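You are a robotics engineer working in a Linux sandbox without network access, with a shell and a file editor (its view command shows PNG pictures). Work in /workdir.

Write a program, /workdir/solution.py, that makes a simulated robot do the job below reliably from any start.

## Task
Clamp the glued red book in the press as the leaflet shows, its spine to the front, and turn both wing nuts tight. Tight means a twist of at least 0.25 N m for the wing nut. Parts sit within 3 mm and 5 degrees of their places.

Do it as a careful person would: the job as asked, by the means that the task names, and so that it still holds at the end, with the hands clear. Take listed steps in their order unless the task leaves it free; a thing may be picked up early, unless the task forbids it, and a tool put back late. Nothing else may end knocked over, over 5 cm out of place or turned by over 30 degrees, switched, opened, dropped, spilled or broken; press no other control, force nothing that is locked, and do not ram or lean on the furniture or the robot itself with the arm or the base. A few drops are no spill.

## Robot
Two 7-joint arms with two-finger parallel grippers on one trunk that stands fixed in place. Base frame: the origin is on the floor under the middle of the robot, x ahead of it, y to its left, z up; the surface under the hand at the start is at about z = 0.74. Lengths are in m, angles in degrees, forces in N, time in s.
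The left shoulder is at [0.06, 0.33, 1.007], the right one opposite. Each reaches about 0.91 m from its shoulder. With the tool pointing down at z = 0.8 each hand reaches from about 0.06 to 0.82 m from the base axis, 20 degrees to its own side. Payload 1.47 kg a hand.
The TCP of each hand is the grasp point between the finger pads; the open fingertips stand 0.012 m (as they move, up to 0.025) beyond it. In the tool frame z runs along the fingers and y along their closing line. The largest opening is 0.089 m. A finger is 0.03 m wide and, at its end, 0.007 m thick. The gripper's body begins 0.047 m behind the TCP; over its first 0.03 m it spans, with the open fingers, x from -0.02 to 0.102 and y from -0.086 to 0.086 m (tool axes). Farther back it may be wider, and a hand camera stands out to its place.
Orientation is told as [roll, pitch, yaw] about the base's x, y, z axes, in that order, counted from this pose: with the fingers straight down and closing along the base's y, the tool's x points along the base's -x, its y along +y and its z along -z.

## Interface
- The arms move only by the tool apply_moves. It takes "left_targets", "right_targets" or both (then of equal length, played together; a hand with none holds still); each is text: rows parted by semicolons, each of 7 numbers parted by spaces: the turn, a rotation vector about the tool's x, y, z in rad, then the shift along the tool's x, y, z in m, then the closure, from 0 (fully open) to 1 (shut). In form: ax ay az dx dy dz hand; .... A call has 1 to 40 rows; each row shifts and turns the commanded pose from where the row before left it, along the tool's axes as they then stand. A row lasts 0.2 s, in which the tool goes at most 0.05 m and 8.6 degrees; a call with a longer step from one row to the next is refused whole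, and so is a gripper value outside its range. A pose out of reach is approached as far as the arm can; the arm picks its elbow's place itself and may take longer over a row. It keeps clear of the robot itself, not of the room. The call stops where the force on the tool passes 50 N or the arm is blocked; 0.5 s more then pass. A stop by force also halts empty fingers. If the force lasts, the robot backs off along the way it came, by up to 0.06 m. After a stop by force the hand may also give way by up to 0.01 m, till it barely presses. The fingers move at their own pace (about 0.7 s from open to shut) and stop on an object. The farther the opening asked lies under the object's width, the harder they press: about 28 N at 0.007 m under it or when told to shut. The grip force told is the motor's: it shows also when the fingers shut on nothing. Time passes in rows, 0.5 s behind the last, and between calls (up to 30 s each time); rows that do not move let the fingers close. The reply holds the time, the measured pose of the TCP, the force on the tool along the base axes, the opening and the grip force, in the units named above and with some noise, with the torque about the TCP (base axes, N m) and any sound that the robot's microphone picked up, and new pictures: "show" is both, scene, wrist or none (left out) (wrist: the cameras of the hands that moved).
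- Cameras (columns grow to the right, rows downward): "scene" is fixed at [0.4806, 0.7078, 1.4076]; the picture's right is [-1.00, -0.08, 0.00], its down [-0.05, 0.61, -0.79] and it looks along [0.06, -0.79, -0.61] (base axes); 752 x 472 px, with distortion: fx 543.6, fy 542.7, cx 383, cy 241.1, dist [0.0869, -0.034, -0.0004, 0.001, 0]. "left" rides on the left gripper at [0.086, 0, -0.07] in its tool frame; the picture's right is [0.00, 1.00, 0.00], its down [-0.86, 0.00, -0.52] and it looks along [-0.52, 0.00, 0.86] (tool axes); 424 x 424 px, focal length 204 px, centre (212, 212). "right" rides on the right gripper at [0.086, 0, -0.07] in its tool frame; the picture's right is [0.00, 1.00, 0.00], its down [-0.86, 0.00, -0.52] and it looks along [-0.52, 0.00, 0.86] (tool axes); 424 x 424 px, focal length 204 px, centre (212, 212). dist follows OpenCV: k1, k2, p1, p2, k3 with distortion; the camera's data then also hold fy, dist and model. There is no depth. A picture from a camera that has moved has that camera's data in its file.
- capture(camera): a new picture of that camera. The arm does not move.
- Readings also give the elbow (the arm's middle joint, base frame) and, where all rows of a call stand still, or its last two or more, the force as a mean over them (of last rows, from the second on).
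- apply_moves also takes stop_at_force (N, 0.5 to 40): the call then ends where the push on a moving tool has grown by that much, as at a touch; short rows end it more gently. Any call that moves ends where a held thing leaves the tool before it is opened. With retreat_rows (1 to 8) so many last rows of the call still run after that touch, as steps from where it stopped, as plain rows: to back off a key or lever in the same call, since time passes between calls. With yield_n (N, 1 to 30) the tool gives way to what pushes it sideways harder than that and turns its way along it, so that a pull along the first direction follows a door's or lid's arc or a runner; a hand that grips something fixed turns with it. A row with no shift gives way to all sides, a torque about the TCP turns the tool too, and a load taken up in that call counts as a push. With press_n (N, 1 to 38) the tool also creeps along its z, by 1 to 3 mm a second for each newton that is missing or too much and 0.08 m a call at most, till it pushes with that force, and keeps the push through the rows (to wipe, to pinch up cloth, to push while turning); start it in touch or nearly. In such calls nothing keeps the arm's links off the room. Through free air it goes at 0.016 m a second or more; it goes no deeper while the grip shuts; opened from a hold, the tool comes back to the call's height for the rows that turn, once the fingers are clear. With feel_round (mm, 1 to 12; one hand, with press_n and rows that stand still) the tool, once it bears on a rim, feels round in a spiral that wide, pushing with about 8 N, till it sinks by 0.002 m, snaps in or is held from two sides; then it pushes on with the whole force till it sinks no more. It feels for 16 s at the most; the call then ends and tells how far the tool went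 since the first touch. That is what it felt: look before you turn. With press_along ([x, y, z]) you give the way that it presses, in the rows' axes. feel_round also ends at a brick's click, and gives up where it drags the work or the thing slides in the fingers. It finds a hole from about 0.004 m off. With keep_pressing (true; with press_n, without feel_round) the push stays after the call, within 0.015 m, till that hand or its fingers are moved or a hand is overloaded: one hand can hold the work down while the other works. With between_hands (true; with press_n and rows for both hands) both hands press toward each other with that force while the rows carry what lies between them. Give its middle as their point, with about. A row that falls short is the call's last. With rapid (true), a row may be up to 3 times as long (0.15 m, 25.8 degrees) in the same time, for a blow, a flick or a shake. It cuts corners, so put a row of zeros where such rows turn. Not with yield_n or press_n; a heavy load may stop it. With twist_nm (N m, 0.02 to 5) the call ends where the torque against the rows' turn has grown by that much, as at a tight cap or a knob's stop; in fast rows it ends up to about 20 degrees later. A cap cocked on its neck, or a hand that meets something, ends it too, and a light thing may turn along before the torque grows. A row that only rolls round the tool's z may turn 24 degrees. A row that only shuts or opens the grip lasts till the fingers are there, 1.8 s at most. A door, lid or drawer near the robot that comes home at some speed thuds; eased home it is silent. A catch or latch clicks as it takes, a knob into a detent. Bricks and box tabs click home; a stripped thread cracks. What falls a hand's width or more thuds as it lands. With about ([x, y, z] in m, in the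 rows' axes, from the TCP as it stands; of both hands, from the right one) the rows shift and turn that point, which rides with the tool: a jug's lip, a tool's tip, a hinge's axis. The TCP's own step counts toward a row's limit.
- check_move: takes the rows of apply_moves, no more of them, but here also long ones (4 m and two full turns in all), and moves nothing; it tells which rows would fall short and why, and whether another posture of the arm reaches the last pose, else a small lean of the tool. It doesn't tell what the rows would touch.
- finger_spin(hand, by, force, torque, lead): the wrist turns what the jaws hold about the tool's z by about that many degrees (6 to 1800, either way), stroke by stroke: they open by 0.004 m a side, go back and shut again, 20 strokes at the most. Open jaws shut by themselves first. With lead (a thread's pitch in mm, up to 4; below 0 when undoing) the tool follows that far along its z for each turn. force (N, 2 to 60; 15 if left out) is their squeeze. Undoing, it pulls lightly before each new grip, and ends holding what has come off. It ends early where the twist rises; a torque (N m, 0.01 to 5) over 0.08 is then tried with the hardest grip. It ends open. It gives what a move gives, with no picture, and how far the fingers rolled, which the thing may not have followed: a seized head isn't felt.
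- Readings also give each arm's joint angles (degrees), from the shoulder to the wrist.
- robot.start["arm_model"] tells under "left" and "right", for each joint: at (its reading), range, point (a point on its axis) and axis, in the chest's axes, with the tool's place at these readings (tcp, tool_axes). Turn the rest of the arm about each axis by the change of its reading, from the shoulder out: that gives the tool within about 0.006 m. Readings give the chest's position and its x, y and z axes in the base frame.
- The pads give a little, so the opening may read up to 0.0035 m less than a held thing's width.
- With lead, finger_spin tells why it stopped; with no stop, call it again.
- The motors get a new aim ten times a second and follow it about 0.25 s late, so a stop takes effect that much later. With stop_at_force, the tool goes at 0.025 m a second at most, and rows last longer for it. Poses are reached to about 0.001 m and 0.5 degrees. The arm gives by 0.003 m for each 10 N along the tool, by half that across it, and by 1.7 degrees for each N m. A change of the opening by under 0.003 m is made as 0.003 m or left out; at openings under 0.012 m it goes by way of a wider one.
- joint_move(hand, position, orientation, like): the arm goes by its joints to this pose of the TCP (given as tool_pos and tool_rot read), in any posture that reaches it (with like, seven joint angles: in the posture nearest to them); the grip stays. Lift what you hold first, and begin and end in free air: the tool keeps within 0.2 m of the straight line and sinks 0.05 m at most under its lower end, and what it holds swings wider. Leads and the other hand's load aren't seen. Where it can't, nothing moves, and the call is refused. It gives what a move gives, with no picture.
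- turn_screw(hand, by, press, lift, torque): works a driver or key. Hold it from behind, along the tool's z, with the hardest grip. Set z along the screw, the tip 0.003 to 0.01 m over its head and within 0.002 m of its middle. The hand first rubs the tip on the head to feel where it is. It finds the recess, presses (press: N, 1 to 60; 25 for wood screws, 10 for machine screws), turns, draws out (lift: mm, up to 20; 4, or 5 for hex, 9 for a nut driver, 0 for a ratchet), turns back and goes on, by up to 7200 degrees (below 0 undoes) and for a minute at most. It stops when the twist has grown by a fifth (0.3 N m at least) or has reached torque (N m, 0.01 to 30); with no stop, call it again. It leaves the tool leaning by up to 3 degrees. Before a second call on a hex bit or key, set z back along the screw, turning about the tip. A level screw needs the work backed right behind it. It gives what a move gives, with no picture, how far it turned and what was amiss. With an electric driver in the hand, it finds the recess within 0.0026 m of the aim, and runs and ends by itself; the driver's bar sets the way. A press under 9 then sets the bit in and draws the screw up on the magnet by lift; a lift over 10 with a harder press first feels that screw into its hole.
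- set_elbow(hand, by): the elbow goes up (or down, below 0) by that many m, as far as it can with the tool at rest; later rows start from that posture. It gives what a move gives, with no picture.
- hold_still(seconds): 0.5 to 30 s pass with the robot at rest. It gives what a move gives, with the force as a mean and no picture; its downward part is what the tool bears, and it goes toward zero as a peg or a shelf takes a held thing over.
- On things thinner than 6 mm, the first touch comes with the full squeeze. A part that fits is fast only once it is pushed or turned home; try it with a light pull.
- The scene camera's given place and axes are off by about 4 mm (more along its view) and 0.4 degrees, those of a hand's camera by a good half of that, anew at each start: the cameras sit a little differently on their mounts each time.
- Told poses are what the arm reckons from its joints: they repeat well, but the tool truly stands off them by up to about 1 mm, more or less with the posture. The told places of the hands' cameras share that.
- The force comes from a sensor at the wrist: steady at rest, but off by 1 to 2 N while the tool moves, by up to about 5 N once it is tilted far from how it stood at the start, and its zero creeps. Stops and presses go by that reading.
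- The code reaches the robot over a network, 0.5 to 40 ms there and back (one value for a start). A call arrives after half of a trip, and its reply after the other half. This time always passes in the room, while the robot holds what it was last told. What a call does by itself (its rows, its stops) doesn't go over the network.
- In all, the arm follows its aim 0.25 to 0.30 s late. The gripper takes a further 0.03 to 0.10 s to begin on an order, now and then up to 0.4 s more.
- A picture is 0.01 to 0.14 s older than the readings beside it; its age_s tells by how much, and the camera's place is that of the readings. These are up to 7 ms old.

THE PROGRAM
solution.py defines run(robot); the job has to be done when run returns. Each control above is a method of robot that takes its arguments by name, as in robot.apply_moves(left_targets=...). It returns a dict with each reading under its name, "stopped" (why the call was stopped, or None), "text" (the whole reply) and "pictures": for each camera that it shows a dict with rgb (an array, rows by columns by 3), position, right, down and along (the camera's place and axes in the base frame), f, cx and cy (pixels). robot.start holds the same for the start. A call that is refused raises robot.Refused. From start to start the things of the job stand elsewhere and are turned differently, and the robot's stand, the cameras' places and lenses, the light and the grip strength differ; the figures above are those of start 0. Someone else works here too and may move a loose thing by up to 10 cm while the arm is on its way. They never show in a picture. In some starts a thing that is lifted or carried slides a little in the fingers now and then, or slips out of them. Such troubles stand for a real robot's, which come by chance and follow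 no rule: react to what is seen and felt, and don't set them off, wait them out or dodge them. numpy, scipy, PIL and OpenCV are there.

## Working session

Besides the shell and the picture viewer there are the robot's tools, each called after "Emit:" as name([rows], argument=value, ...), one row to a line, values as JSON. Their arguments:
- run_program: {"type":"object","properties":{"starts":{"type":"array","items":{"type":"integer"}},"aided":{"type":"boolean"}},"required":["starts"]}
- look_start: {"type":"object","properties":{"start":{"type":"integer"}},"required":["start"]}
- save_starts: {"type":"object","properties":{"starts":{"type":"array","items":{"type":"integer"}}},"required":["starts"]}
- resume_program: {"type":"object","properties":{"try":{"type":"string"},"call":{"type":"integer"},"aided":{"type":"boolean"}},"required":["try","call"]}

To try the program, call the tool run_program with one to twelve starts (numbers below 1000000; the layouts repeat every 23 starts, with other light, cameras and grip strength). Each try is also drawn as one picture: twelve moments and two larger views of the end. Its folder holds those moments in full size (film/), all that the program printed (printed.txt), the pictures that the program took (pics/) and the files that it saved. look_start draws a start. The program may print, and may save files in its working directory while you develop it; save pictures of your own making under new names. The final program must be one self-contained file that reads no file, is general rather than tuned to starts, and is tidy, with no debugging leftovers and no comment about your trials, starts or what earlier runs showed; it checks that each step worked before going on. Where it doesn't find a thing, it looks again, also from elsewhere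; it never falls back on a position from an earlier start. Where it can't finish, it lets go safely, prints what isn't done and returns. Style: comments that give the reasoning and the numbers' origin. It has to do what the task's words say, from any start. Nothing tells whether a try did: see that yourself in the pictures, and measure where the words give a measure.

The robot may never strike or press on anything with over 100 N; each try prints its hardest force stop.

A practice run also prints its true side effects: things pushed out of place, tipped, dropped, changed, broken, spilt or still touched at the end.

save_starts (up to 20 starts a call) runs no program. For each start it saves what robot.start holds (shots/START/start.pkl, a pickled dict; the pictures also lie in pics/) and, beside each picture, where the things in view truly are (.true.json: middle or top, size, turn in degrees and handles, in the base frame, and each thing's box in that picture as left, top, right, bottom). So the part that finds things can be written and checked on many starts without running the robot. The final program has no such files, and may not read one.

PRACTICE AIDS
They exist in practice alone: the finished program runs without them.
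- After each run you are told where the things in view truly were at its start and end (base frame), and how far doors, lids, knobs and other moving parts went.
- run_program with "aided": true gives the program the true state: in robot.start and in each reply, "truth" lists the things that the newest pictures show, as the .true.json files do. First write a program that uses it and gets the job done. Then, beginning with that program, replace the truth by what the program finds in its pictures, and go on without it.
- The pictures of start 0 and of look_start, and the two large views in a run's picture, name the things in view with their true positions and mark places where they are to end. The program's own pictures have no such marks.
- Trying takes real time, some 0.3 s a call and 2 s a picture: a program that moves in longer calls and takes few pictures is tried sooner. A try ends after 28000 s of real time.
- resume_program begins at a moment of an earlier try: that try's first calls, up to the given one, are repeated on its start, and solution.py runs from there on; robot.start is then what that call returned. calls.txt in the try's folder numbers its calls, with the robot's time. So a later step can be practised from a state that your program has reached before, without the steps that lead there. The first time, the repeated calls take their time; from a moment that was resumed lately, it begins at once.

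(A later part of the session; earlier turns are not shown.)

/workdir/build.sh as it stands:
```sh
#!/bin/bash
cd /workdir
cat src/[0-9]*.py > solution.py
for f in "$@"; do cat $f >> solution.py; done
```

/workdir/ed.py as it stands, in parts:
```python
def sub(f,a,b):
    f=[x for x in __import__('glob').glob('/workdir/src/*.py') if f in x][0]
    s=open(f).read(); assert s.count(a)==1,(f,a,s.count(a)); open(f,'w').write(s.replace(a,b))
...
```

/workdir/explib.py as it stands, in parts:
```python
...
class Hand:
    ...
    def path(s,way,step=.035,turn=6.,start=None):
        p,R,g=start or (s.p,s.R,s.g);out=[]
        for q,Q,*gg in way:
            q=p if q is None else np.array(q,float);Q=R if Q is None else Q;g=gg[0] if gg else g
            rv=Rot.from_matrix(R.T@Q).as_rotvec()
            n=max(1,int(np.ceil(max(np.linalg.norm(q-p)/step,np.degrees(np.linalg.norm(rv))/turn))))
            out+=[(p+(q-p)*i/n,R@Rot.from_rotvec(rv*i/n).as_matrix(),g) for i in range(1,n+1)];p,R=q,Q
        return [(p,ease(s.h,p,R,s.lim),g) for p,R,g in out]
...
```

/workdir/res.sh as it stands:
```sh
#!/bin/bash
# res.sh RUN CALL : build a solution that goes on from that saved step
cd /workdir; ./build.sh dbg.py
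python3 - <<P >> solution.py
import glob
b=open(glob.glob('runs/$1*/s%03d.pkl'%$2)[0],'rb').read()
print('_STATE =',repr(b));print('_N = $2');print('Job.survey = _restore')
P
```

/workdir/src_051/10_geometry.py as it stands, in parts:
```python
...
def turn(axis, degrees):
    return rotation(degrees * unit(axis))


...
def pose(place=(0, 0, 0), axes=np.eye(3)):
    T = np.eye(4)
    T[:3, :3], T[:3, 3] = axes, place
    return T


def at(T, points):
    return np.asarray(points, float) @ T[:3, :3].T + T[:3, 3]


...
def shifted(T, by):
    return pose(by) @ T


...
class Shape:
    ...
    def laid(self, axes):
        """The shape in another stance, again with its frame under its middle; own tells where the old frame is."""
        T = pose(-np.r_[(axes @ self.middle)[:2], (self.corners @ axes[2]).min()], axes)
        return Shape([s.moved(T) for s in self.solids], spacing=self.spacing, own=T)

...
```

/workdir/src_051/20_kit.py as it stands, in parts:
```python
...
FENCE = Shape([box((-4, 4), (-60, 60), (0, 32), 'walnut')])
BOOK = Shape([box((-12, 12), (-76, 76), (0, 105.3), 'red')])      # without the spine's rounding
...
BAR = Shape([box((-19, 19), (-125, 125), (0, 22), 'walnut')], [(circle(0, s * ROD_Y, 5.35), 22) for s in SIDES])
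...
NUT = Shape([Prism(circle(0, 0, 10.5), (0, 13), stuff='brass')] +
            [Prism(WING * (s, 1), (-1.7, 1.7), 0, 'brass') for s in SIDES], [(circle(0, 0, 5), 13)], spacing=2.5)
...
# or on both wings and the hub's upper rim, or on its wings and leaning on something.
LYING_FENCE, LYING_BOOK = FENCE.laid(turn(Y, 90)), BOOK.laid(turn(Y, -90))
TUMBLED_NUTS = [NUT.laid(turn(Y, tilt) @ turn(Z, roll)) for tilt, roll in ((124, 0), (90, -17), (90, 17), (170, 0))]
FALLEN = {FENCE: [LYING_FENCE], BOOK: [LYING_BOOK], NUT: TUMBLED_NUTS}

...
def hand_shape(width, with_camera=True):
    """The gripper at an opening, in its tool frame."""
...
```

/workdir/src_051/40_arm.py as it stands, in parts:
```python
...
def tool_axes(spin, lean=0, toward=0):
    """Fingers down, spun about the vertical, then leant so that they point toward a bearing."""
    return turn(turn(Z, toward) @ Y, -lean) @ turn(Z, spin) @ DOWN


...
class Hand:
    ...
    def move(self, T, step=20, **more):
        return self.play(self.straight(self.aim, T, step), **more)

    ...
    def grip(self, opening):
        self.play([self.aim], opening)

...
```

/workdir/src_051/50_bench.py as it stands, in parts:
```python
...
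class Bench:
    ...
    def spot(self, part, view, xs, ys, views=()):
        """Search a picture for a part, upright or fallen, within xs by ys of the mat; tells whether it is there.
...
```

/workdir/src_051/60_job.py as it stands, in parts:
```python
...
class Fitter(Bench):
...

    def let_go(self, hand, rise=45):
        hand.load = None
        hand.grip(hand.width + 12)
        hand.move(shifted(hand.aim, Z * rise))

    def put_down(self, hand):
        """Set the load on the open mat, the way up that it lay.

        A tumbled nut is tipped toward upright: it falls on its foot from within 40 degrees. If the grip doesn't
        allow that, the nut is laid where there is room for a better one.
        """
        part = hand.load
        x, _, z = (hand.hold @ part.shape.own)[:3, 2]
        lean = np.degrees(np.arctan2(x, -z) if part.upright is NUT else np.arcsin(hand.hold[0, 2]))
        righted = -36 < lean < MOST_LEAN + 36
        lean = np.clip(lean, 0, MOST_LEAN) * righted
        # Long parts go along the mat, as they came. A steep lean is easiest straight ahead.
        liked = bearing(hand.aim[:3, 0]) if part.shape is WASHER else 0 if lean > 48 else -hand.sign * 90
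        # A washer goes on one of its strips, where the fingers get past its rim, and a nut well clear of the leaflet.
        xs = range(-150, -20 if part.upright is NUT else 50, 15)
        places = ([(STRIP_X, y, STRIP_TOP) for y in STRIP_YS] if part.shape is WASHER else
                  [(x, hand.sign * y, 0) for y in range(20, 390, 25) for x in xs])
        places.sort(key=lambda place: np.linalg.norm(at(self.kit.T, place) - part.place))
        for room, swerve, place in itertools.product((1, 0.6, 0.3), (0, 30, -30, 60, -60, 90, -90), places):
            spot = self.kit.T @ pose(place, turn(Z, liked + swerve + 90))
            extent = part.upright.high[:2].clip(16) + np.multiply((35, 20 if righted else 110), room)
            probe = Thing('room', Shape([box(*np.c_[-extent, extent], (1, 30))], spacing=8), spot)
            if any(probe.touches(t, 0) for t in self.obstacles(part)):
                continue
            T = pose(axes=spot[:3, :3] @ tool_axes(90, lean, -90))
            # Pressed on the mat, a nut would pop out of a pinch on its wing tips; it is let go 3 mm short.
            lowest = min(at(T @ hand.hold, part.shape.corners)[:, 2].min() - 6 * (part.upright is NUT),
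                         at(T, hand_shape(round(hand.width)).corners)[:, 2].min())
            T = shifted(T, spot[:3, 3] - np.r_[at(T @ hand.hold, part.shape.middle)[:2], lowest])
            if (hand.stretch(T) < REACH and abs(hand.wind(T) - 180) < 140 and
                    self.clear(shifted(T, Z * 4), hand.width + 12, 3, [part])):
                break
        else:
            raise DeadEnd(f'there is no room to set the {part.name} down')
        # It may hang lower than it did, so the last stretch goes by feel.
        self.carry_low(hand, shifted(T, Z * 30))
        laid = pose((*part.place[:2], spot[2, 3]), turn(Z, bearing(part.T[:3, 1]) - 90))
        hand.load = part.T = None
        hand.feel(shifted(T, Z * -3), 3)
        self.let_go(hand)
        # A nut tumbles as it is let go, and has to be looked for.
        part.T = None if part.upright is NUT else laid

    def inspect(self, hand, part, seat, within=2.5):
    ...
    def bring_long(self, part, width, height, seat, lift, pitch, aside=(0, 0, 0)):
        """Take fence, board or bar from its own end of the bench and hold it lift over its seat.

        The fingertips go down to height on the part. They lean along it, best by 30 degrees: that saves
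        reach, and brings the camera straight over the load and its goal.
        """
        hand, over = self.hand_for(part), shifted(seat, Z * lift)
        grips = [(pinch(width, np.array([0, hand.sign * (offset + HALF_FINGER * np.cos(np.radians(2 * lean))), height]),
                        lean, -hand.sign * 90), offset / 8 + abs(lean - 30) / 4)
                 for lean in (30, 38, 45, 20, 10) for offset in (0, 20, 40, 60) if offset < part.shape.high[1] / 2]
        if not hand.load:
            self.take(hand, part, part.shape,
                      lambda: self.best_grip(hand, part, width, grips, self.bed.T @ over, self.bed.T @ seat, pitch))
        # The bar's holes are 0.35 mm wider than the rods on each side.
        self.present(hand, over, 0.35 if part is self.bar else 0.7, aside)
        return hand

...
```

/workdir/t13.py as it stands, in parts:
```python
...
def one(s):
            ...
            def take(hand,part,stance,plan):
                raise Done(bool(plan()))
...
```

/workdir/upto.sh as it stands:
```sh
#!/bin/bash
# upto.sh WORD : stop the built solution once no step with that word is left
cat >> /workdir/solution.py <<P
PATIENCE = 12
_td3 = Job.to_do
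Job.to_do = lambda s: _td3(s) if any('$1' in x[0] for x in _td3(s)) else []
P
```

```bash
cd /workdir; sed -n 95,160p runs/051_start343/log.txt | cut -c1-200; ls runs/051_start343; cat dbg.py | head -120
```

```text
    fit@117 firm/inspect/watch_press bed share 0.84 moved [ 0.2 -0.1  0.  -0.  -0.   0.1] onbed [0. 0. 0. 0. 0. 0.] 
    fit@117 ay_board/confirm/inspect pressing board share 0.79 moved [ 0.5 -0.8 -0.3  0.  -0.  -0.3] onbed [ 1.  -0.8 69.7  0.  -0.  -0.3] 
=== STEP 117 cross bar on the rods
118   183s bar/bring_long/take/travel/park/cross/play l [  0.1   4.8 208.3] w48.4 F[-0.4 -0.2  0. ] Tz0.01 q[  8  60  26  36   7  76 -72]
119   187s ake/travel/park/cross/swing/made/by_joints l [-352.6  432.1  277.1] w48.4 F[ 0.1 -0.2  0.2] Tz0.01 q[ -18  -27   -2  133   -1   74 -110]
120   189s ong/take/travel/cross/swing/made/by_joints r [  30.4 -286.1  199. ] w88.8 F[-1.3  0.5 -2. ] Tz-0.07 q[-14  62  29  34   5  86 -89]
121   191s bar/bring_long/take/travel/cross/move/play r [  30.3 -287.1   91.8] w62.0 F[-1.5  0.2 -1.8] Tz-0.08 q[-17  64  29  48   5  72 -94]
    fit@123 e/stayed/follow/share_of cross bar share 0.97 moved [-0.2 -0.1 -0.  -0.  -0.  -0.1] onbed [  29.2 -279.1   -0.1    0.    -0.    -0.1] 
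124   195s work/fit_bar/bring_long/take/move/play     r [  29.9 -286.7   31.9] w62.0 F[-1.   0.3 -2. ] Tz-0.05 q[-16  69  28  50   4  67 -97]
    fit@126 e/stayed/follow/share_of cross bar share 0.79 moved [ 0.2 -0.1 -0.1 -0.   0.   0.1] onbed [  29.4 -279.2   -0.2    0.    -0.    -0.1] 
127   197s work/fit_bar/bring_long/take/grip/play     r [  30.  -286.8   32. ] w38.0 F[-2.1  0.  -2.1] Tz-0.08 q[-16  69  28  50   4  67 -97]
128   200s t_bar/bring_long/present/travel/cross/play r [  30.  -286.9  213.5] w38.0 F[-1.6  0.6 -2.6] Tz-0.08 q[-13  62  29  31   5  88 -89]
129   201s /present/travel/cross/swing/made/by_joints r [  29.9 -288.8  216.1] w0.0 F[-0.9  1.  -1.5] Tz-0.02 q[-14  62  29  31   5  88 -89] heard: thud stopped (right hand): the held thing left the t
!!! TROUBLE work/fit_bar/bring_long/present/travel/cross/swing/made/by_joints/arrive the cross bar slipped out of the fingers
131   203s work/back_off/grip/play                    r [  29.9 -286.3  214.1] w12.0 F[-1.3  0.1 -2. ] Tz-0.07 q[-13  62  29  31   5  88 -89]
132   205s work/back_off/move/play                    r [  29.3 -302.1  239.9] w12.0 F[-1.5  0.2 -1.9] Tz-0.09 q[-15  59  29  32   6  88 -89]
=== STEP 132 cross bar on the rods
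133   208s ook_from/travel/cross/swing/made/by_joints r [-150.1 -290.2  210.6] w12.0 F[ 0.   0.8 -1.1] Tz-0.02 q[  8  -3  -2 131  -6  27  11]
134   209s find/find/look_from/travel/cross/move/play r [-149.9 -290.2  204.8] w88.4 F[-0.2  0.8 -1.2] Tz-0.03 q[  8  -2  -2 131  -6  26  12]
137   213s ook_from/travel/cross/swing/made/by_joints r [-109.  -379.9  204.9] w88.4 F[-0.9  0.3 -1.9] Tz-0.04 q[ -15   23    3   91   24   73 -111]
140   216s ook_from/travel/cross/swing/made/by_joints r [ -39.6 -300.   209.8] w88.4 F[-0.8  0.7 -1.6] Tz-0.03 q[ 24  16 -21 111  20  25 -21]
143   236s ook_from/travel/cross/swing/made/by_joints r [-188.7  -91.5  205.4] w88.4 F[-0.8  0.6 -2. ] Tz-0.02 q[ 30   1  -2 127   3  27  -4]
146   243s ook_from/travel/cross/swing/made/by_joints r [-149.7 -429.   205.4] w88.4 F[ 0.   0.7 -0.4] Tz-0.03 q[ 10  -2 -18 130 -12  27  21]
149   253s ook_from/travel/cross/swing/made/by_joints r [ -90.2 -120.5  209.5] w88.4 F[-0.9  0.3 -1.7] Tz-0.03 q[  16   22    0   94   20   54 -114]
150   254s find/find/look_from/travel/cross/move/play r [ -90.1 -120.4  205.3] w88.4 F[-1.3  0.6 -1.5] Tz-0.05 q[  16   22    0   94   20   53 -114]
153   265s ook_from/travel/cross/swing/made/by_joints r [-69.9  -0.2 210.2] w88.4 F[-0.8  0.9 -2.1] Tz-0.06 q[ 29  25   2  99 -25  24  30]
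154   266s find/find/look_from/travel/cross/move/play r [-69.9  -0.5 205.1] w88.4 F[-0.6  1.  -1.8] Tz-0.07 q[ 29  25   2  99 -25  24  30]
157   278s rom/travel/park/cross/swing/made/by_joints r [-354.7 -466.3  277.4] w88.4 F[-0.2  0.5 -0.4] Tz0.00 q[ -19  -27   -1  133   -1   74 -110]
158   281s ook_from/travel/cross/swing/made/by_joints l [-149.1  288.3  211. ] w48.4 F[-0.1 -0.3  0.5] Tz0.01 q[  0  -3   3 132  -2  27   5]
159   283s find/find/look_from/travel/cross/move/play l [-148.9  288.1  205.1] w88.4 F[ 0.1 -0.2  0.4] Tz0.01 q[  0  -3   3 132  -2  26   5]
162   287s ook_from/travel/cross/swing/made/by_joints l [-108.9  378.3  204.6] w88.4 F[-0.2  0.   0.7] Tz0.01 q[ -16   25    0   88   25   76 -114]
165   290s ook_from/travel/cross/swing/made/by_joints l [-39.9 297.4 209.9] w88.4 F[-0.1 -0.2  0.5] Tz0.02 q[ 19  16 -19 111  21  26 -25]
168   294s ook_from/travel/cross/swing/made/by_joints l [-188.8   89.   204.3] w88.4 F[ 0.4 -0.2  0.2] Tz-0.01 q[ 34  -1  -9 130   6  26 -10]
171   299s ook_from/travel/cross/swing/made/by_joints l [-148.3  425.9  204.5] w88.4 F[-0.3  0.   0.3] Tz-0.01 q[ 13   0 -25 129  -8  26  15]
174   304s ook_from/travel/cross/swing/made/by_joints l [-89.5 118.  209.9] w88.4 F[0.1 0.1 0.5] Tz-0.02 q[  12   21    2   95   20   54 -117]
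175   305s find/find/look_from/travel/cross/move/play l [-90.1 117.4 204.4] w88.4 F[0.1 0.  0.4] Tz-0.01 q[  12   21    2   96   20   54 -117]
178   313s ook_from/travel/cross/swing/made/by_joints l [-70.3  -2.7 209.5] w88.4 F[0.1 0.  0.7] Tz0.00 q[ 23  22   6 103 -26  22  28]
179   314s find/find/look_from/travel/cross/move/play l [-70.3  -2.8 205.5] w88.4 F[ 0.  -0.3  0.3] Tz0.01 q[ 23  23   6 103 -26  22  29]
!!! TROUBLE work/find_missing/find/find the cross bar is nowhere to be seen
    found NONE cross bar []
    found wing nut up [-159. -282.   13.] tilt 0/0 
    found wing nut up [-140. -220.   13.] tilt 0/0 
    found washer up [ -57. -320.    9.] tilt 0/0 
    found washer up [ -57. -220.    9.] tilt 0/0 
183   322s work/back_off/grip/play                    l [-70.3  -2.7 205.1] w88.4 F[ 0.  -0.2  0.4] Tz0.01 q[ 23  23   6 103 -26  22  29]
184   324s work/back_off/move/play                    l [-87.1   2.5 229.3] w88.4 F[ 0.1 -0.3  0.2] Tz0.01 q[ 22  18   7 106 -25  24  28]
=== STEP 184 cross bar on the rods
185   327s rom/travel/park/cross/swing/made/by_joints l [-353.5  433.1  276.9] w88.4 F[ 0.2 -0.2  0.6] Tz-0.01 q[ -19  -27   -1  133   -1   74 -110]
186   330s ook_from/travel/cross/swing/made/by_joints r [-149.9 -290.   205.1] w88.4 F[-0.3  0.8 -0.9] Tz-0.03 q[  7  -2  -1 132  -6  26  11]
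189   334s ook_from/travel/cross/swing/made/by_joints r [-109.3 -380.4  204.4] w88.4 F[-1.4  0.5 -1.8] Tz-0.07 q[ -16   23    4   91   24   74 -111]
192   338s ook_from/travel/cross/swing/made/by_joints r [ -39.9 -300.3  209.8] w88.4 F[-0.7  0.6 -1.5] Tz-0.02 q[ 25  16 -22 111  20  25 -21]
195   354s ook_from/travel/cross/swing/made/by_joints r [-190.2  -89.7  205.3] w88.4 F[-0.9  0.7 -1.7] Tz-0.04 q[ 30   1  -2 127   1  26  -4]
198   361s ook_from/travel/cross/swing/made/by_joints r [-149.5 -428.2  204.8] w88.4 F[-0.1  0.8  0.2] Tz-0.03 q[ 11  -2 -19 130 -12  27  22]
201   371s ook_from/travel/cross/swing/made/by_joints r [ -89.5 -120.6  209.7] w88.4 F[-1.3  0.6 -1.3] Tz-0.04 q[  16   22    1   94   19   54 -114]
202   372s find/find/look_from/travel/cross/move/play r [ -89.9 -120.4  205.3] w88.4 F[-1.   0.4 -1.5] Tz-0.04 q[  16   22    1   94   19   53 -114]
    found cross bar up [  67. -283.   20.] tilt 27/27 
=== STEP 204 cross bar on the rods
205   385s ake/take/travel/cross/swing/made/by_joints r [  66.1 -283.3  209.6] w88.4 F[0.  1.  0.1] Tz-0.01 q[  5  58  -1  34   1  77 -89]
206   387s ring_long/take/take/travel/cross/move/play r [  65.6 -283.1   88.4] w57.6 F[ 0.   0.8 -0.1] Tz0.00 q[  5  66  -1  38   1  70 -89]
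    fit@208 e/stayed/follow/share_of cross bar share 0.36 moved [ 2.  -3.8 -0.3  0.8 -2.5  0.3] onbed [  63.1 -285.6    8.5   -0.1   24.3    3.4] 
    fit@188 /take/take/stayed/follow cross bar share 0.61 moved [ 0.6  0.5 -0.2  0.  -0.  -0.1] onbed [  61.6 -281.5    9.2   -1.1   26.7    3.1] 
    fit@188 /take/take/stayed/follow cross bar share 0.61 moved [ 0.  -0.1  0.   0.  -0.   0. ] onbed [  61.6 -281.5    9.2   -1.1   26.7    3.1] 
    fit@208 e/stayed/follow/share_of cross bar share 0.36 moved [ 2.1 -4.   0.1  0.6 -3.7  0.3] onbed [  63.8 -285.4    8.5   -0.3   23.     3.3] 
209   392s take/find/find/look_from/travel/cross/play r [  65.6 -283.   211.2] w57.6 F[ 0.1  1.  -0.6] Tz-0.01 q[  5  58   0  33   0  78 -89]
210   395s ook_from/travel/cross/swing/made/by_joints r [-149.8 -290.5  211.5] w57.6 F[-0.4  1.2 -0.6] Tz-0.06 q[ 14  -3  -8 131  -7  27  12]
211   395s find/find/look_from/travel/cross/move/play r [-149.6 -290.6  205.3] w88.4 F[-0.1  1.1 -0.3] Tz-0.05 q[ 14  -2  -8 131  -7  26  12]
calls.txt
film
film.png
log.txt
o041.jpg
o044.jpg
o050.jpg
o059.jpg
o064.jpg
o067.jpg
o073.jpg
o086.jpg
o088.jpg
o093.jpg
o096.jpg
o101.jpg
o104.jpg
o110.jpg
o117.jpg
o123.jpg
o126.jpg
o208.jpg
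o233.jpg
o254.jpg
pics
printed.txt
s037.pkl
s059.pkl
s088.pkl
s117.pkl
s132.pkl
s184.pkl
s204.pkl
s307.pkl
solution.py


# ======== DEBUG (not part of the final program)
import sys, traceback, time, pickle
np.set_printoptions(suppress=True, precision=1, linewidth=200)
_L = open('log.txt', 'w'); _S = dict(n=0, job=None, truth={}, t=0)
def log(*a): print(*a, file=_L, flush=True)
def _where(skip=2):
    out = []; f = sys._getframe(skip)
    while f and f.f_code.co_name != 'run':
        if not f.f_code.co_name.startswith(('_', '<')): out.append(f.f_code.co_name)
        f = f.f_back
    return '/'.join(out[::-1])
class _Robot:
    def __init__(s, r): s.r = r; s.start = r.start; s.Refused = r.Refused
    def __getattr__(s, name):
        def call(**k):
            _S['n'] += 1
            r = getattr(s.r, name)(**k)
            if r.get('truth'): _S['truth'] = r['truth']
            if name in ('apply_moves', 'joint_move'):
                side = k.get('hand') or ('left' if 'left_targets' in k else 'right'); job = _S['job']
                p = np.array(r[side + '_tool_pos']) * 1000 - (job.kit.place if job and job.kit.T is not None else 0)
                extra = [l[:170] for l in r['text'].split('\n') if l and not l.startswith(('time_s', 'left_', 'right_', 'chest', 'left joints allow', 'right joints allow'))]
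                log(f"{_S['n']:3d} {r['time_s']:5.0f}s {_where()[-42:]:42s} {side[0]} {p} w{r[side+'_gripper_width']*1000:.1f} F{np.array(r[side+'_force'])} Tz{r[side+'_wrist_torque'][2]:.2f} q{np.array(r[side+'_joint angles']).round().astype(int)}", *extra)
            return r
        return call
_init = Bench.__init__
def _i(s, r): _S['job'] = s; _init(s, r)
Bench.__init__ = _i
_look = Hand.look
def _lk(s):
    v = _look(s); v.n = _S['n']; v.truth = _S['truth']; return v
Hand.look = _lk
_vi = View.__init__
def _v(s, p, h): _vi(s, p, h); s.raw = p['rgb']; s.n = 0; s.truth = []
View.__init__ = _v
_NAMES = {'fence': 'fence strip', 'book': 'glued book', 'bed': 'book press bed'}
def _overlay(v, things, name):
    k = 2; im = cv2.resize(v.raw, None, fx=k, fy=k, interpolation=cv2.INTER_CUBIC)
    for t in things:
        i, _ = v.edges_of(t, things)
        for u in v.project(at(t.T, t.shape.points[i])): cv2.circle(im, tuple(((u + .5) * k - .5).round().astype(int)), 1, (0, 255, 0), -1)
    cv2.imwrite(name, im[::-1, ::-1, ::-1], [cv2.IMWRITE_JPEG_QUALITY, 88])
_fit = fit
def fit(views, free, others, reaches=(6, 4, 2.5, 2), hands=()):
    before = [t.T for t in free]; r = _fit(views, free, others, reaches, hands); w = _where(); job = _S['job']
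    if 'spot' not in w and 'best_fit' not in w and job.bed.T is not None: _logfit(views, free, others, before, r, w)
    return r
_bf = Bench.best_fit
def _b(s, view, part, guesses, spread):
    def best_fit(): return _bf(s, view, part, guesses, spread)
    r = best_fit(); _logfit([view], [part], s.things(), [guesses[0]], [r], _where()); return r
Bench.best_fit = _b
def _logfit(views, free, others, before, r, w):
    job = _S['job']
    if 1:
        for t, T0, sh in zip(free, before, r):
            mid = at(t.T, t.shape.middle); tr = [u for u in views[0].truth or [] if u['name'] == _NAMES.get(t.name, t.name)]
            u = min(tr, key=lambda u: np.linalg.norm(np.array(u['centre']) * 1000 - mid), default=None)
            log(f"    fit@{views[0].n} {w[-24:]} {t.name} share {sh:.2f} moved {twist_of(inv(T0) @ t.T)} onbed {twist_of(inv(job.bed.T) @ t.T)}",
                f"est-true {mid - np.array(u['centre']) * 1000} tilt {u.get('tilt')} yaw {u.get('yaw')}" if u else '')
        if len(views) == 1 and 'watch_press' not in w: _overlay(views[0], list({*free, *others}), f'o{views[0].n:03d}.jpg')
_ti = Trouble.__init__
def _t(s, *a): _ti(s, *a); log('!!! TROUBLE', _where(), *a)
Trouble.__init__ = _t
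_todo = Job.to_do
def _td(s):
    idx = lambda p: s.parts.index(p)
    st = dict(T=[t.T for t in (s.kit, s.bed, *s.parts)], seats={idx(p): T for p, T in s.seats.items()}, out=[h.side for h in s.out], down=[idx(p) for p in s.down], lying=s.fence.shape is LYING_FENCE,
              hands=[dict(mount=h.mount, base=h.base, aim=h.aim, opening=h.opening, hold=h.hold, gripped=h.gripped, load=h.load and idx(h.load)) for h in s.hands])
    r = _todo(s)
    if _S.get('last') != _S['n']:
        _S['last'] = _S['n']; pickle.dump(st, open(f"s{_S['n']:03d}.pkl", 'wb')); log('=== STEP', _S['n'], r[0][0] if r else 'end')
    return r
Job.to_do = _td
def _restore(s):
    st = pickle.loads(_STATE)
    for t, T in zip((s.kit, s.bed, *s.parts), st['T']): t.T = T
    s.seats = {s.parts[i]: T for i, T in st['seats'].items()}; s.out = {h for h in s.hands if h.side in st['out']}; s.down = {s.parts[i] for i in st['down']}
    if st.get('lying'): s.fence.shape = LYING_FENCE
    for h, d in zip(s.hands, st['hands']):
        h.__dict__.update(d); h.load = None if d['load'] is None else s.parts[d['load']]
        h.rest(); _S['n'] = _N + (h.sign < 0) + 1
_run = run
def run(robot):
    t0 = time.process_time()
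    try: _run(_Robot(robot))
    except Exception: log(traceback.format_exc()); print(traceback.format_exc()[-500:])
    log('cpu', time.process_time() - t0)
_find = Bench.find
def _f(s, *parts):
    def find(): _find(s, *parts)
    try: find()
    finally:
        for t in parts:
            tr = [u for u in _S['truth'] or [] if u['name'] == _NAMES.get(t.name, t.name)]
            if t.T is None: log('    found NONE', t.name, [(np.array(u['centre']) * 1000 - s.kit.place, u['tilt']) for u in tr]); continue
            mid = at(t.T, t.shape.middle); u = min(tr, key=lambda u: np.linalg.norm(np.array(u['centre']) * 1000 - mid), default=None)
            log('    found', t.name, 'up' if t.shape is t.upright else 'fallen', (mid - s.kit.place).round(), 'tilt %.0f/%.0f' % (tilt_of(t.T), tilt_of(t.T @ t.shape.own)), f"err {mid - np.array(u['centre']) * 1000} true tilt {u['tilt']}" if u else '')
Bench.find = _f
import builtins
def print(*a, **k):
    if 'file' in k or not str(a[0]).startswith('Mishap'): builtins.print(*a, **k)
```

```bash
cd /workdir; cat ed.py; cat > /tmp/e1.py <<'E'
import sys; sys.path.insert(0,'/workdir')
from ed import *
sub('20_', "LYING_FENCE, LYING_BOOK = FENCE.laid(turn(Y, 90)), BOOK.laid(turn(Y, -90))",
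 "LYING_FENCE, LYING_BOOK, BAR_ON_EDGE = FENCE.laid(turn(Y, 90)), BOOK.laid(turn(Y, -90)), BAR.laid(turn(Y, 90))")
sub('20_', "FALLEN = {FENCE: [LYING_FENCE], BOOK: [LYING_BOOK], NUT: TUMBLED_NUTS}",
 "FALLEN = {FENCE: [LYING_FENCE], BOOK: [LYING_BOOK], BAR: [BAR_ON_EDGE], NUT: TUMBLED_NUTS}")
sub('60_', """    def let_go(self, hand, rise=45):
        hand.load = None
        hand.grip(hand.width + 12)
        hand.move(shifted(hand.aim, Z * rise))
""", """    def let_go(self, hand, rise=45, way=Z):
        hand.load = None
        hand.grip(hand.width + 12)
        hand.move(shifted(hand.aim, way * rise))
""")
sub('60_', """        allow that, the nut is laid where there is room for a better one.
        \"\"\"
        part = hand.load
""", """        allow that, the nut is laid where there is room for a better one. A bar on its narrow side is rolled past
        the 30 degrees at which it tips onto its broad one.
        \"\"\"
        part = hand.load
        roll = turn(Y, 45 * (part.shape is BAR_ON_EDGE))
""")
sub('60_', "T = pose(axes=spot[:3, :3] @ tool_axes(90, lean, -90))", "T = pose(axes=spot[:3, :3] @ roll @ tool_axes(90, lean, -90))")
sub('60_', """                         at(T, hand_shape(round(hand.width)).corners)[:, 2].min())
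""", """                         *(at(T, hand_shape(round(hand.width + more)).corners)[:, 2].min() for more in (0, 12)))
""")
sub('60_', """        self.let_go(hand)
        # A nut tumbles as it is let go, and has to be looked for.
        part.T = None if part.upright is NUT else laid
""", """        self.let_go(hand, way=spot[:3, :3] @ roll @ Z)
        # What tips over as it is let go has to be looked for.
        part.T = None if part.upright is NUT or part.shape is BAR_ON_EDGE else laid
""")
sub('60_', "            self.take(hand, part, part.shape,\n", "            self.take(hand, part, part.shape if part is self.fence else part.upright,\n")
E
python3 /tmp/e1.py; diff -r src src_051 | grep -c '^<'; awk 'length>120' src/*.py; cat t13.py; cat t3.py | head -40
```

```text
def sub(f,a,b):
    f=[x for x in __import__('glob').glob('/workdir/src/*.py') if f in x][0]
    s=open(f).read(); assert s.count(a)==1,(f,a,s.count(a)); open(f,'w').write(s.replace(a,b))
def span(f,a,b,new):
    f=[x for x in __import__('glob').glob('/workdir/src/*.py') if f in x][0]
    s=open(f).read(); assert s.count(a)==1,(f,a,s.count(a)); i=s.index(a); j=s.index(b,i+1) if b else len(s); open(f,'w').write(s[:i]+new+s[j:])
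13
"""offline: part lies somewhere awkward -> any_grip -> put_down -> plan at the new place"""
from tp import *
from multiprocessing import Pool
def one(s):
    J=make(s); out=[]
    seats=[(J.fence,pose((SLOT_X,0,34))),(J.book,pose((48.6,0,58),turn(Y,-90))),(J.board,pose((0.5,0,70))),(J.bar,pose((0,0,96)))]+[(J.washers[i],pose((0,SIDES[i]*105,118))) for i in (0,1)]+[(J.nuts[i],pose((0,SIDES[i]*105,127.8))) for i in (0,1)]
    steps=[J.fit_fence,J.lay_book,J.lay_board,J.fit_bar]+[functools.partial(f,i) for f in (J.fit_washer,J.start_nut) for i in (0,1)]
    got={}
    def carry(h,T): got['T']=T; raise Done
    J.carry_low=carry
    for st,(p,seat) in zip(steps,seats):
        if p.T is None: continue
        h=J.hand_for(p); T0=p.T; sh0=p.shape
        cases=[(p.shape,T0)]
        if p is J.fence: cases+=[(LYING_FENCE,J.kit.T@pose((-214,280,-3),turn(Y,-13)))]
        if p.upright is NUT: cases+=[(TUMBLED_NUTS[1],T0@pose(axes=turn(Z,a))) for a in (0,100)]
        for sh,T in cases:
            p.shape,p.T=sh,T
            try: g,w,_=J.any_grip(h,p)
            except Trouble: out.append(p.name[:2]+':nogrip'); continue
            h.T=h.aim=p.T@g; h.width=w; J.hold(h,p,g)
            t0=time.time()
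            try: J.put_down(h)
            except Done: pass
            except Trouble: out.append(p.name[:2]+':NOROOM'); h.load=None; continue
            L=shifted(got['T'],-Z*30)@h.hold; h.load=None
            own=L@p.shape.own
            if p.upright is NUT:
                if tilt_of(own)>40: out.append('wi:lie'); continue
                p.shape=NUT; L=own
            k=inv(J.kit.T)@L; z=STRIP_TOP if p.shape is WASHER else 0
            p.T=J.kit.T@pose((*k[:2,3],z),turn(Z,bearing(k[:3,1])-90))
            def take(hand,part,stance,plan):
                raise Done(bool(plan()))
            J.take=take
            try: st()
            except Done as d: ok=d.args[0]
            except Trouble: ok=False
            out.append(f"{p.name[:2]}{k[0,3]:.0f},{k[1,3]:.0f}{'' if ok else ':NOPLAN'}{'*%.0fs'%(time.time()-t0) if time.time()-t0>4 else ''}")
        p.shape=sh0; p.T=J.bed.T@seat; J.seats[p]=seat
    return f"{s} "+' '.join(out)
if __name__=='__main__':
    with Pool(4) as P:
        for r in P.imap(one,[int(a) for a in sys.argv[1:]] or range(23)): print(r,flush=True)
from dev import *
import time,sys
class FB(Bench):
    def __init__(s,d):
        s.d=d;S.Hand=lambda r,side: FH(side);Bench.__init__(s,None);s.n={}
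        for h in s.hands: h.sign=1 if h.side=='left' else -1;h.aim=np.eye(4)
    def guess_press(s): return shifted(true_things(int(s.d.split('start')[1]))[0].T,(20,-10,0))
    def park(s,h): pass
    def look_from(s,h,l):
        s.n[h]=s.n.get(h,0)+1;return view_of(sorted(glob.glob(s.d+f'/pics/*{h.side}.png'))[s.n[h]],h)
for d in sorted(glob.glob(sys.argv[1])):
    t0=time.time();B=FB(d);B.survey();th=true_things(int(d.split('start')[1]));out=''
    for p in B.parts:
        if p.T is None: out+=f' {p.name}:MISSING';continue
        t=min([t for t in th if t.shape is p.shape],key=lambda t:np.linalg.norm(t.place-p.place),default=None)
        if t is None: out+=' notruth';continue
        e=at(inv(B.kit.T)@p.T,p.shape.middle)-at(inv(th[0].T)@t.T,p.shape.middle);a=wrap(bearing(p.T[:3,1])-bearing(t.T[:3,1]),180)*(p.shape is not WASHER)
        out+=f' {p.name[:2]}:{np.linalg.norm(e):.1f}/{a:.0f}'
    print(d[-7:],out,f'{time.time()-t0:.0f}s')
```

```bash
cd /workdir; ./build.sh; python3 t3.py 'runs/049*'; ./res.sh 051_start343 132; ./upto.sh bar
```

```text
tart316  bo:0.2/-0 pr:0.4/-0 cr:0.3/-1 fe:0.3/0 wi:0.1/-1 wi:0.1/1 wa:0.3/0 wa:0.5/-0 16s
tart317  bo:0.1/-0 pr:0.3/-0 cr:0.2/0 fe:0.2/0 wi:0.6/0 wi:0.2/1 wa:0.3/-0 wa:0.6/0 20s
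tart318  bo:0.4/0 pr:0.4/-0 cr:0.2/0 fe:0.3/0 wi:0.3/1 wi:0.3/0 wa:0.3/0 wa:0.5/-0 17s
tart319  bo:0.3/0 pr:0.2/-0 cr:0.2/0 fe:0.3/0 wi:0.2/-0 wi:0.2/0 wa:0.3/-0 wa:0.4/0 17s
tart320  bo:0.2/-0 pr:0.2/-0 cr:0.3/-0 fe:0.3/0 wi:0.1/-0 wi:0.2/-1 wa:0.3/-0 wa:0.4/0 17s
```

Emit:
resume_program(try="051_start343", call=132)

```text
start 343: the program ran to its end; ended at 299 s after 58 calls; force stops 0; side effects: none; picture: runs/052_start343/film.png
truly, at the start (base frame, m): fence strip middle [0.535, 0.224, 0.765], turned -86.0 degrees; glued book middle [0.775, 0.285, 0.803], turned 0.0 degrees; pressing board middle [0.656, 0.258, 0.762], turned 75.0 degrees; cross bar middle [0.765, -0.265, 0.76], turned -90.0 degrees; washer middle [0.678, -0.205, 0.758], turned -90.0 degrees; washer middle [0.678, -0.305, 0.758], turned -90.0 degrees; wing nut middle [0.595, -0.205, 0.762], turned -90.0 degrees; wing nut middle [0.576, -0.267, 0.762], turned 32.0 degrees; press kit board middle [0.68, 0.015, 0.759], turned -90.0 degrees
truly, at the end (base frame, m): fence strip middle [0.789, 0.015, 0.799], turned -90.0 degrees; glued book middle [0.729, 0.014, 0.807], turned -174.0 degrees; pressing board middle [0.736, 0.015, 0.832], turned -90.0 degrees; cross bar middle [0.736, 0.015, 0.856], turned -90.0 degrees; washer middle [0.678, -0.205, 0.758], turned -90.0 degrees; washer middle [0.678, -0.305, 0.758], turned -90.0 degrees; wing nut middle [0.595, -0.205, 0.762], turned -90.0 degrees; wing nut middle [0.576, -0.267, 0.762], turned 32.0 degrees
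The book is clamped and both wing nuts are tight.
```

```bash
cd /workdir; cut -c1-190 runs/052_start343/log.txt | head -70
```

```text
=== STEP 134 cross bar on the rods
135   210s ook_from/travel/cross/swing/made/by_joints r [-149.7 -290.7  211. ] w12.0 F[-0.3  0.8 -0.9] Tz-0.03 q[  8  -3  -2 131  -7  27  12]
136   210s find/find/look_from/travel/cross/move/play r [-149.4 -290.5  204.8] w88.8 F[-0.1  0.8 -0.9] Tz-0.03 q[  8  -2  -2 131  -6  26  12]
139   214s ook_from/travel/cross/swing/made/by_joints r [-110.  -379.7  205.3] w88.4 F[-1.   0.5 -1.8] Tz-0.04 q[ -15   23    3   91   24   73 -111]
142   218s ook_from/travel/cross/swing/made/by_joints r [ -39.5 -300.5  209.8] w88.4 F[-0.3  0.7 -1.4] Tz-0.03 q[ 23  16 -21 111  20  25 -21]
    found cross bar fallen [  66. -280.   19.] tilt 0/90 
    found wing nut up [-140. -220.   13.] tilt 0/0 
    found wing nut up [-159. -282.   13.] tilt 0/0 
    found washer up [ -57. -320.    9.] tilt 0/0 
    found washer up [ -57. -220.    9.] tilt 0/0 
=== STEP 144 cross bar on the rods
145   232s ake/take/travel/cross/swing/made/by_joints r [  65.9 -280.5  206.9] w88.4 F[-0.2  0.8 -0.2] Tz0.00 q[  7  58  -5  35   4  76 -90]
146   234s ring_long/take/take/travel/cross/move/play r [  65.6 -281.1   88.9] w35.6 F[0.  0.4 0. ] Tz0.01 q[  6  67  -4  36   4  71 -90]
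    fit@148 e/stayed/follow/share_of cross bar share 0.94 moved [ 0.1 -0.9 -0.  -0.   0.   0. ] onbed [  65.3 -280.2   -0.2   -0.    -0.1    3.5] 
149   238s ork/fit_bar/bring_long/take/take/move/play r [  66.  -281.6   29.2] w35.6 F[ 0.   0.3 -0.2] Tz0.00 q[  6  70  -4  40   4  64 -90]
    fit@151 e/stayed/follow/share_of cross bar share 0.89 moved [ 0.2 -0.   0.1  0.  -0.  -0. ] onbed [  65.5 -280.2   -0.2    0.    -0.1    3.4] 
152   240s ork/fit_bar/bring_long/take/take/grip/play r [  65.7 -281.5   29.4] w22.0 F[-1.   0.5  0.3] Tz0.00 q[  6  70  -4  40   4  64 -90]
!!! TROUBLE work/fit_bar/bring_long/take the cross bar lay awkwardly and is set down anew
154   243s work/back_off/move/play                    r [  65.9 -281.5   58.8] w22.0 F[-0.4  0.5 -1.8] Tz0.00 q[  6  68  -3  39   4  67 -90]
155   246s work/put_down/carry_low/play               r [  39.5 -295.6   64.6] w22.0 F[-0.5  0.5 -3.1] Tz-0.01 q[ 10  44  -7 104  -2 -12 -81]
156   249s work/put_down/feel/move/play               r [  39.6 -295.7   30.1] w22.0 F[-0.5  0.7 -3.1] Tz-0.04 q[ 10  49  -7 102  -2 -16 -80]
157   250s work/put_down/let_go/grip/play             r [  40.2 -295.6   33.3] w34.1 F[-0.1  0.5  0.9] Tz-0.01 q[ 10  48  -7 103  -2 -15 -80]
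158   251s work/put_down/let_go/move/play             r [   7.1 -296.    62.3] w34.5 F[-0.3  0.9 -1.9] Tz-0.05 q[ 12  40  -9 112  -2 -17 -80]
=== STEP 158 cross bar on the rods
159   253s sing/find/find/look_from/travel/cross/play r [   8.1 -296.   217.7] w34.5 F[-0.5  0.6 -1.7] Tz-0.02 q[ 12  21  -8 112  -5   3 -80]
160   256s ook_from/travel/cross/swing/made/by_joints r [-149.4 -290.   217.8] w34.5 F[-0.2  0.8 -0.9] Tz-0.03 q[ 16  -3 -10 130  -7  28  12]
161   257s find/find/look_from/travel/cross/move/play r [-149.7 -290.2  205.2] w88.8 F[-0.2  0.8 -0.9] Tz-0.02 q[ 16  -2 -10 132  -7  26  12]
164   261s ook_from/travel/cross/swing/made/by_joints r [-109.6 -379.5  204.9] w88.8 F[-1.2  0.4 -1.7] Tz-0.06 q[ -16   23    3   91   24   74 -111]
167   265s ook_from/travel/cross/swing/made/by_joints r [ -39.9 -299.8  209.9] w88.8 F[-0.9  1.  -1.7] Tz-0.05 q[ 24  16 -21 111  20  25 -20]
    found cross bar up [  31. -294.   11.] tilt 0/0 
=== STEP 169 cross bar on the rods
170   271s ong/take/travel/cross/swing/made/by_joints r [  31.2 -301.2  199.5] w88.8 F[-1.2  0.2 -2.5] Tz-0.06 q[-15  62  28  34   6  86 -91]
171   273s bar/bring_long/take/travel/cross/move/play r [  30.6 -300.9   91.4] w62.0 F[-1.1  0.4 -1.8] Tz-0.06 q[-17  65  27  46   6  74 -96]
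    fit@173 e/stayed/follow/share_of cross bar share 0.97 moved [ 0.2  0.  -0.  -0.  -0.  -0.1] onbed [  30.4 -293.1   -0.1   -0.    -0.     0.4] 
174   277s work/fit_bar/bring_long/take/move/play     r [  31.  -300.7   31.7] w62.0 F[-1.2  0.3 -2.2] Tz-0.05 q[-16  70  27  46   5  70 -99]
    fit@176 e/stayed/follow/share_of cross bar share 0.89 moved [-0.1  0.4 -0.1 -0.   0.   0.1] onbed [  30.3 -292.7   -0.2   -0.    -0.     0.5] 
177   280s work/fit_bar/bring_long/take/grip/play     r [  30.8 -301.2   32.1] w38.0 F[-1.3  0.5  0.2] Tz-0.05 q[-17  70  27  47   6  69 -98]
178   283s t_bar/bring_long/present/travel/cross/play r [  29.8 -301.2  214.1] w38.0 F[-1.5 -0.1 -3.1] Tz-0.07 q[-15  60  28  34   6  87 -91]
179   284s /present/travel/cross/swing/made/by_joints r [ -0.   -9.4 212.8] w38.0 F[-1.6  0.1 -3.5] Tz-0.11 q[ 10  62  27  34   4  74 -70]
180   285s /bring_long/present/travel/cross/move/play r [  0.6  -7.8 165.9] w38.0 F[-1.3  0.5 -3.1] Tz-0.06 q[  9  63  27  39   5  70 -72]
    fit@182 t/watch_load/watch_press bed share 0.69 moved [-0.1  1.4  0.   0.  -0.   0.1] onbed [ 0.  0.  0. -0. -0. -0.] 
    fit@182 _long/present/watch_load cross bar share 0.84 moved [-0.6 -0.4  0.2  0.3 -0.1  0.3] onbed [ -0.2  -2.3 132.7   0.3  -0.1   0.3] 
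183   288s ork/fit_bar/bring_long/present/settle/play r [  0.9  -6.8 165. ] w38.0 F[-1.4  0.3 -3.5] Tz-0.08 q[ 10  63  27  39   4  70 -71]
184   292s work/fit_bar/lower/feel/move/play          r [  1.5  -6.7 128.1] w38.0 F[-1.5  0.2 -1.8] Tz-0.06 q[  8  64  27  44   5  64 -73] stopped in row 18 (right hand): the force on the to
185   293s work/fit_bar/let_go/grip/play              r [  1.4  -6.6 128.2] w50.4 F[-1.3  0.5 -1.8] Tz-0.08 q[  8  64  27  45   5  64 -73]
186   294s work/fit_bar/let_go/move/play              r [  0.4  -6.7 173.1] w50.4 F[-1.3  0.4 -2.1] Tz-0.08 q[ 10  63  27  39   4  70 -71]
    fit@188 firm/inspect/watch_press bed share 0.85 moved [ 0.  -0.6  0.  -0.  -0.  -0.1] onbed [-0.  0.  0.  0.  0.  0.] 
    fit@188 /fit_bar/confirm/inspect cross bar share 0.95 moved [0.4 0.4 0.  0.  0.  0.2] onbed [ 0.4  0.4 96.   0.   0.   0.2] 
=== STEP 188 left washer on its rod
189   296s leave/park/cross/play                      r [  0.9  -6.4 207.8] w50.4 F[-1.3  0.5 -2.2] Tz-0.08 q[ 10  62  27  35   4  73 -70]
190   299s leave/park/cross/swing/made/by_joints      r [-353.6 -465.8  277.3] w50.4 F[0.  0.5 0.1] Tz0.00 q[ -18  -26   -2  132   -1   74 -110]
=== STEP 190 left washer on its rod
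cpu 14.484601738
```

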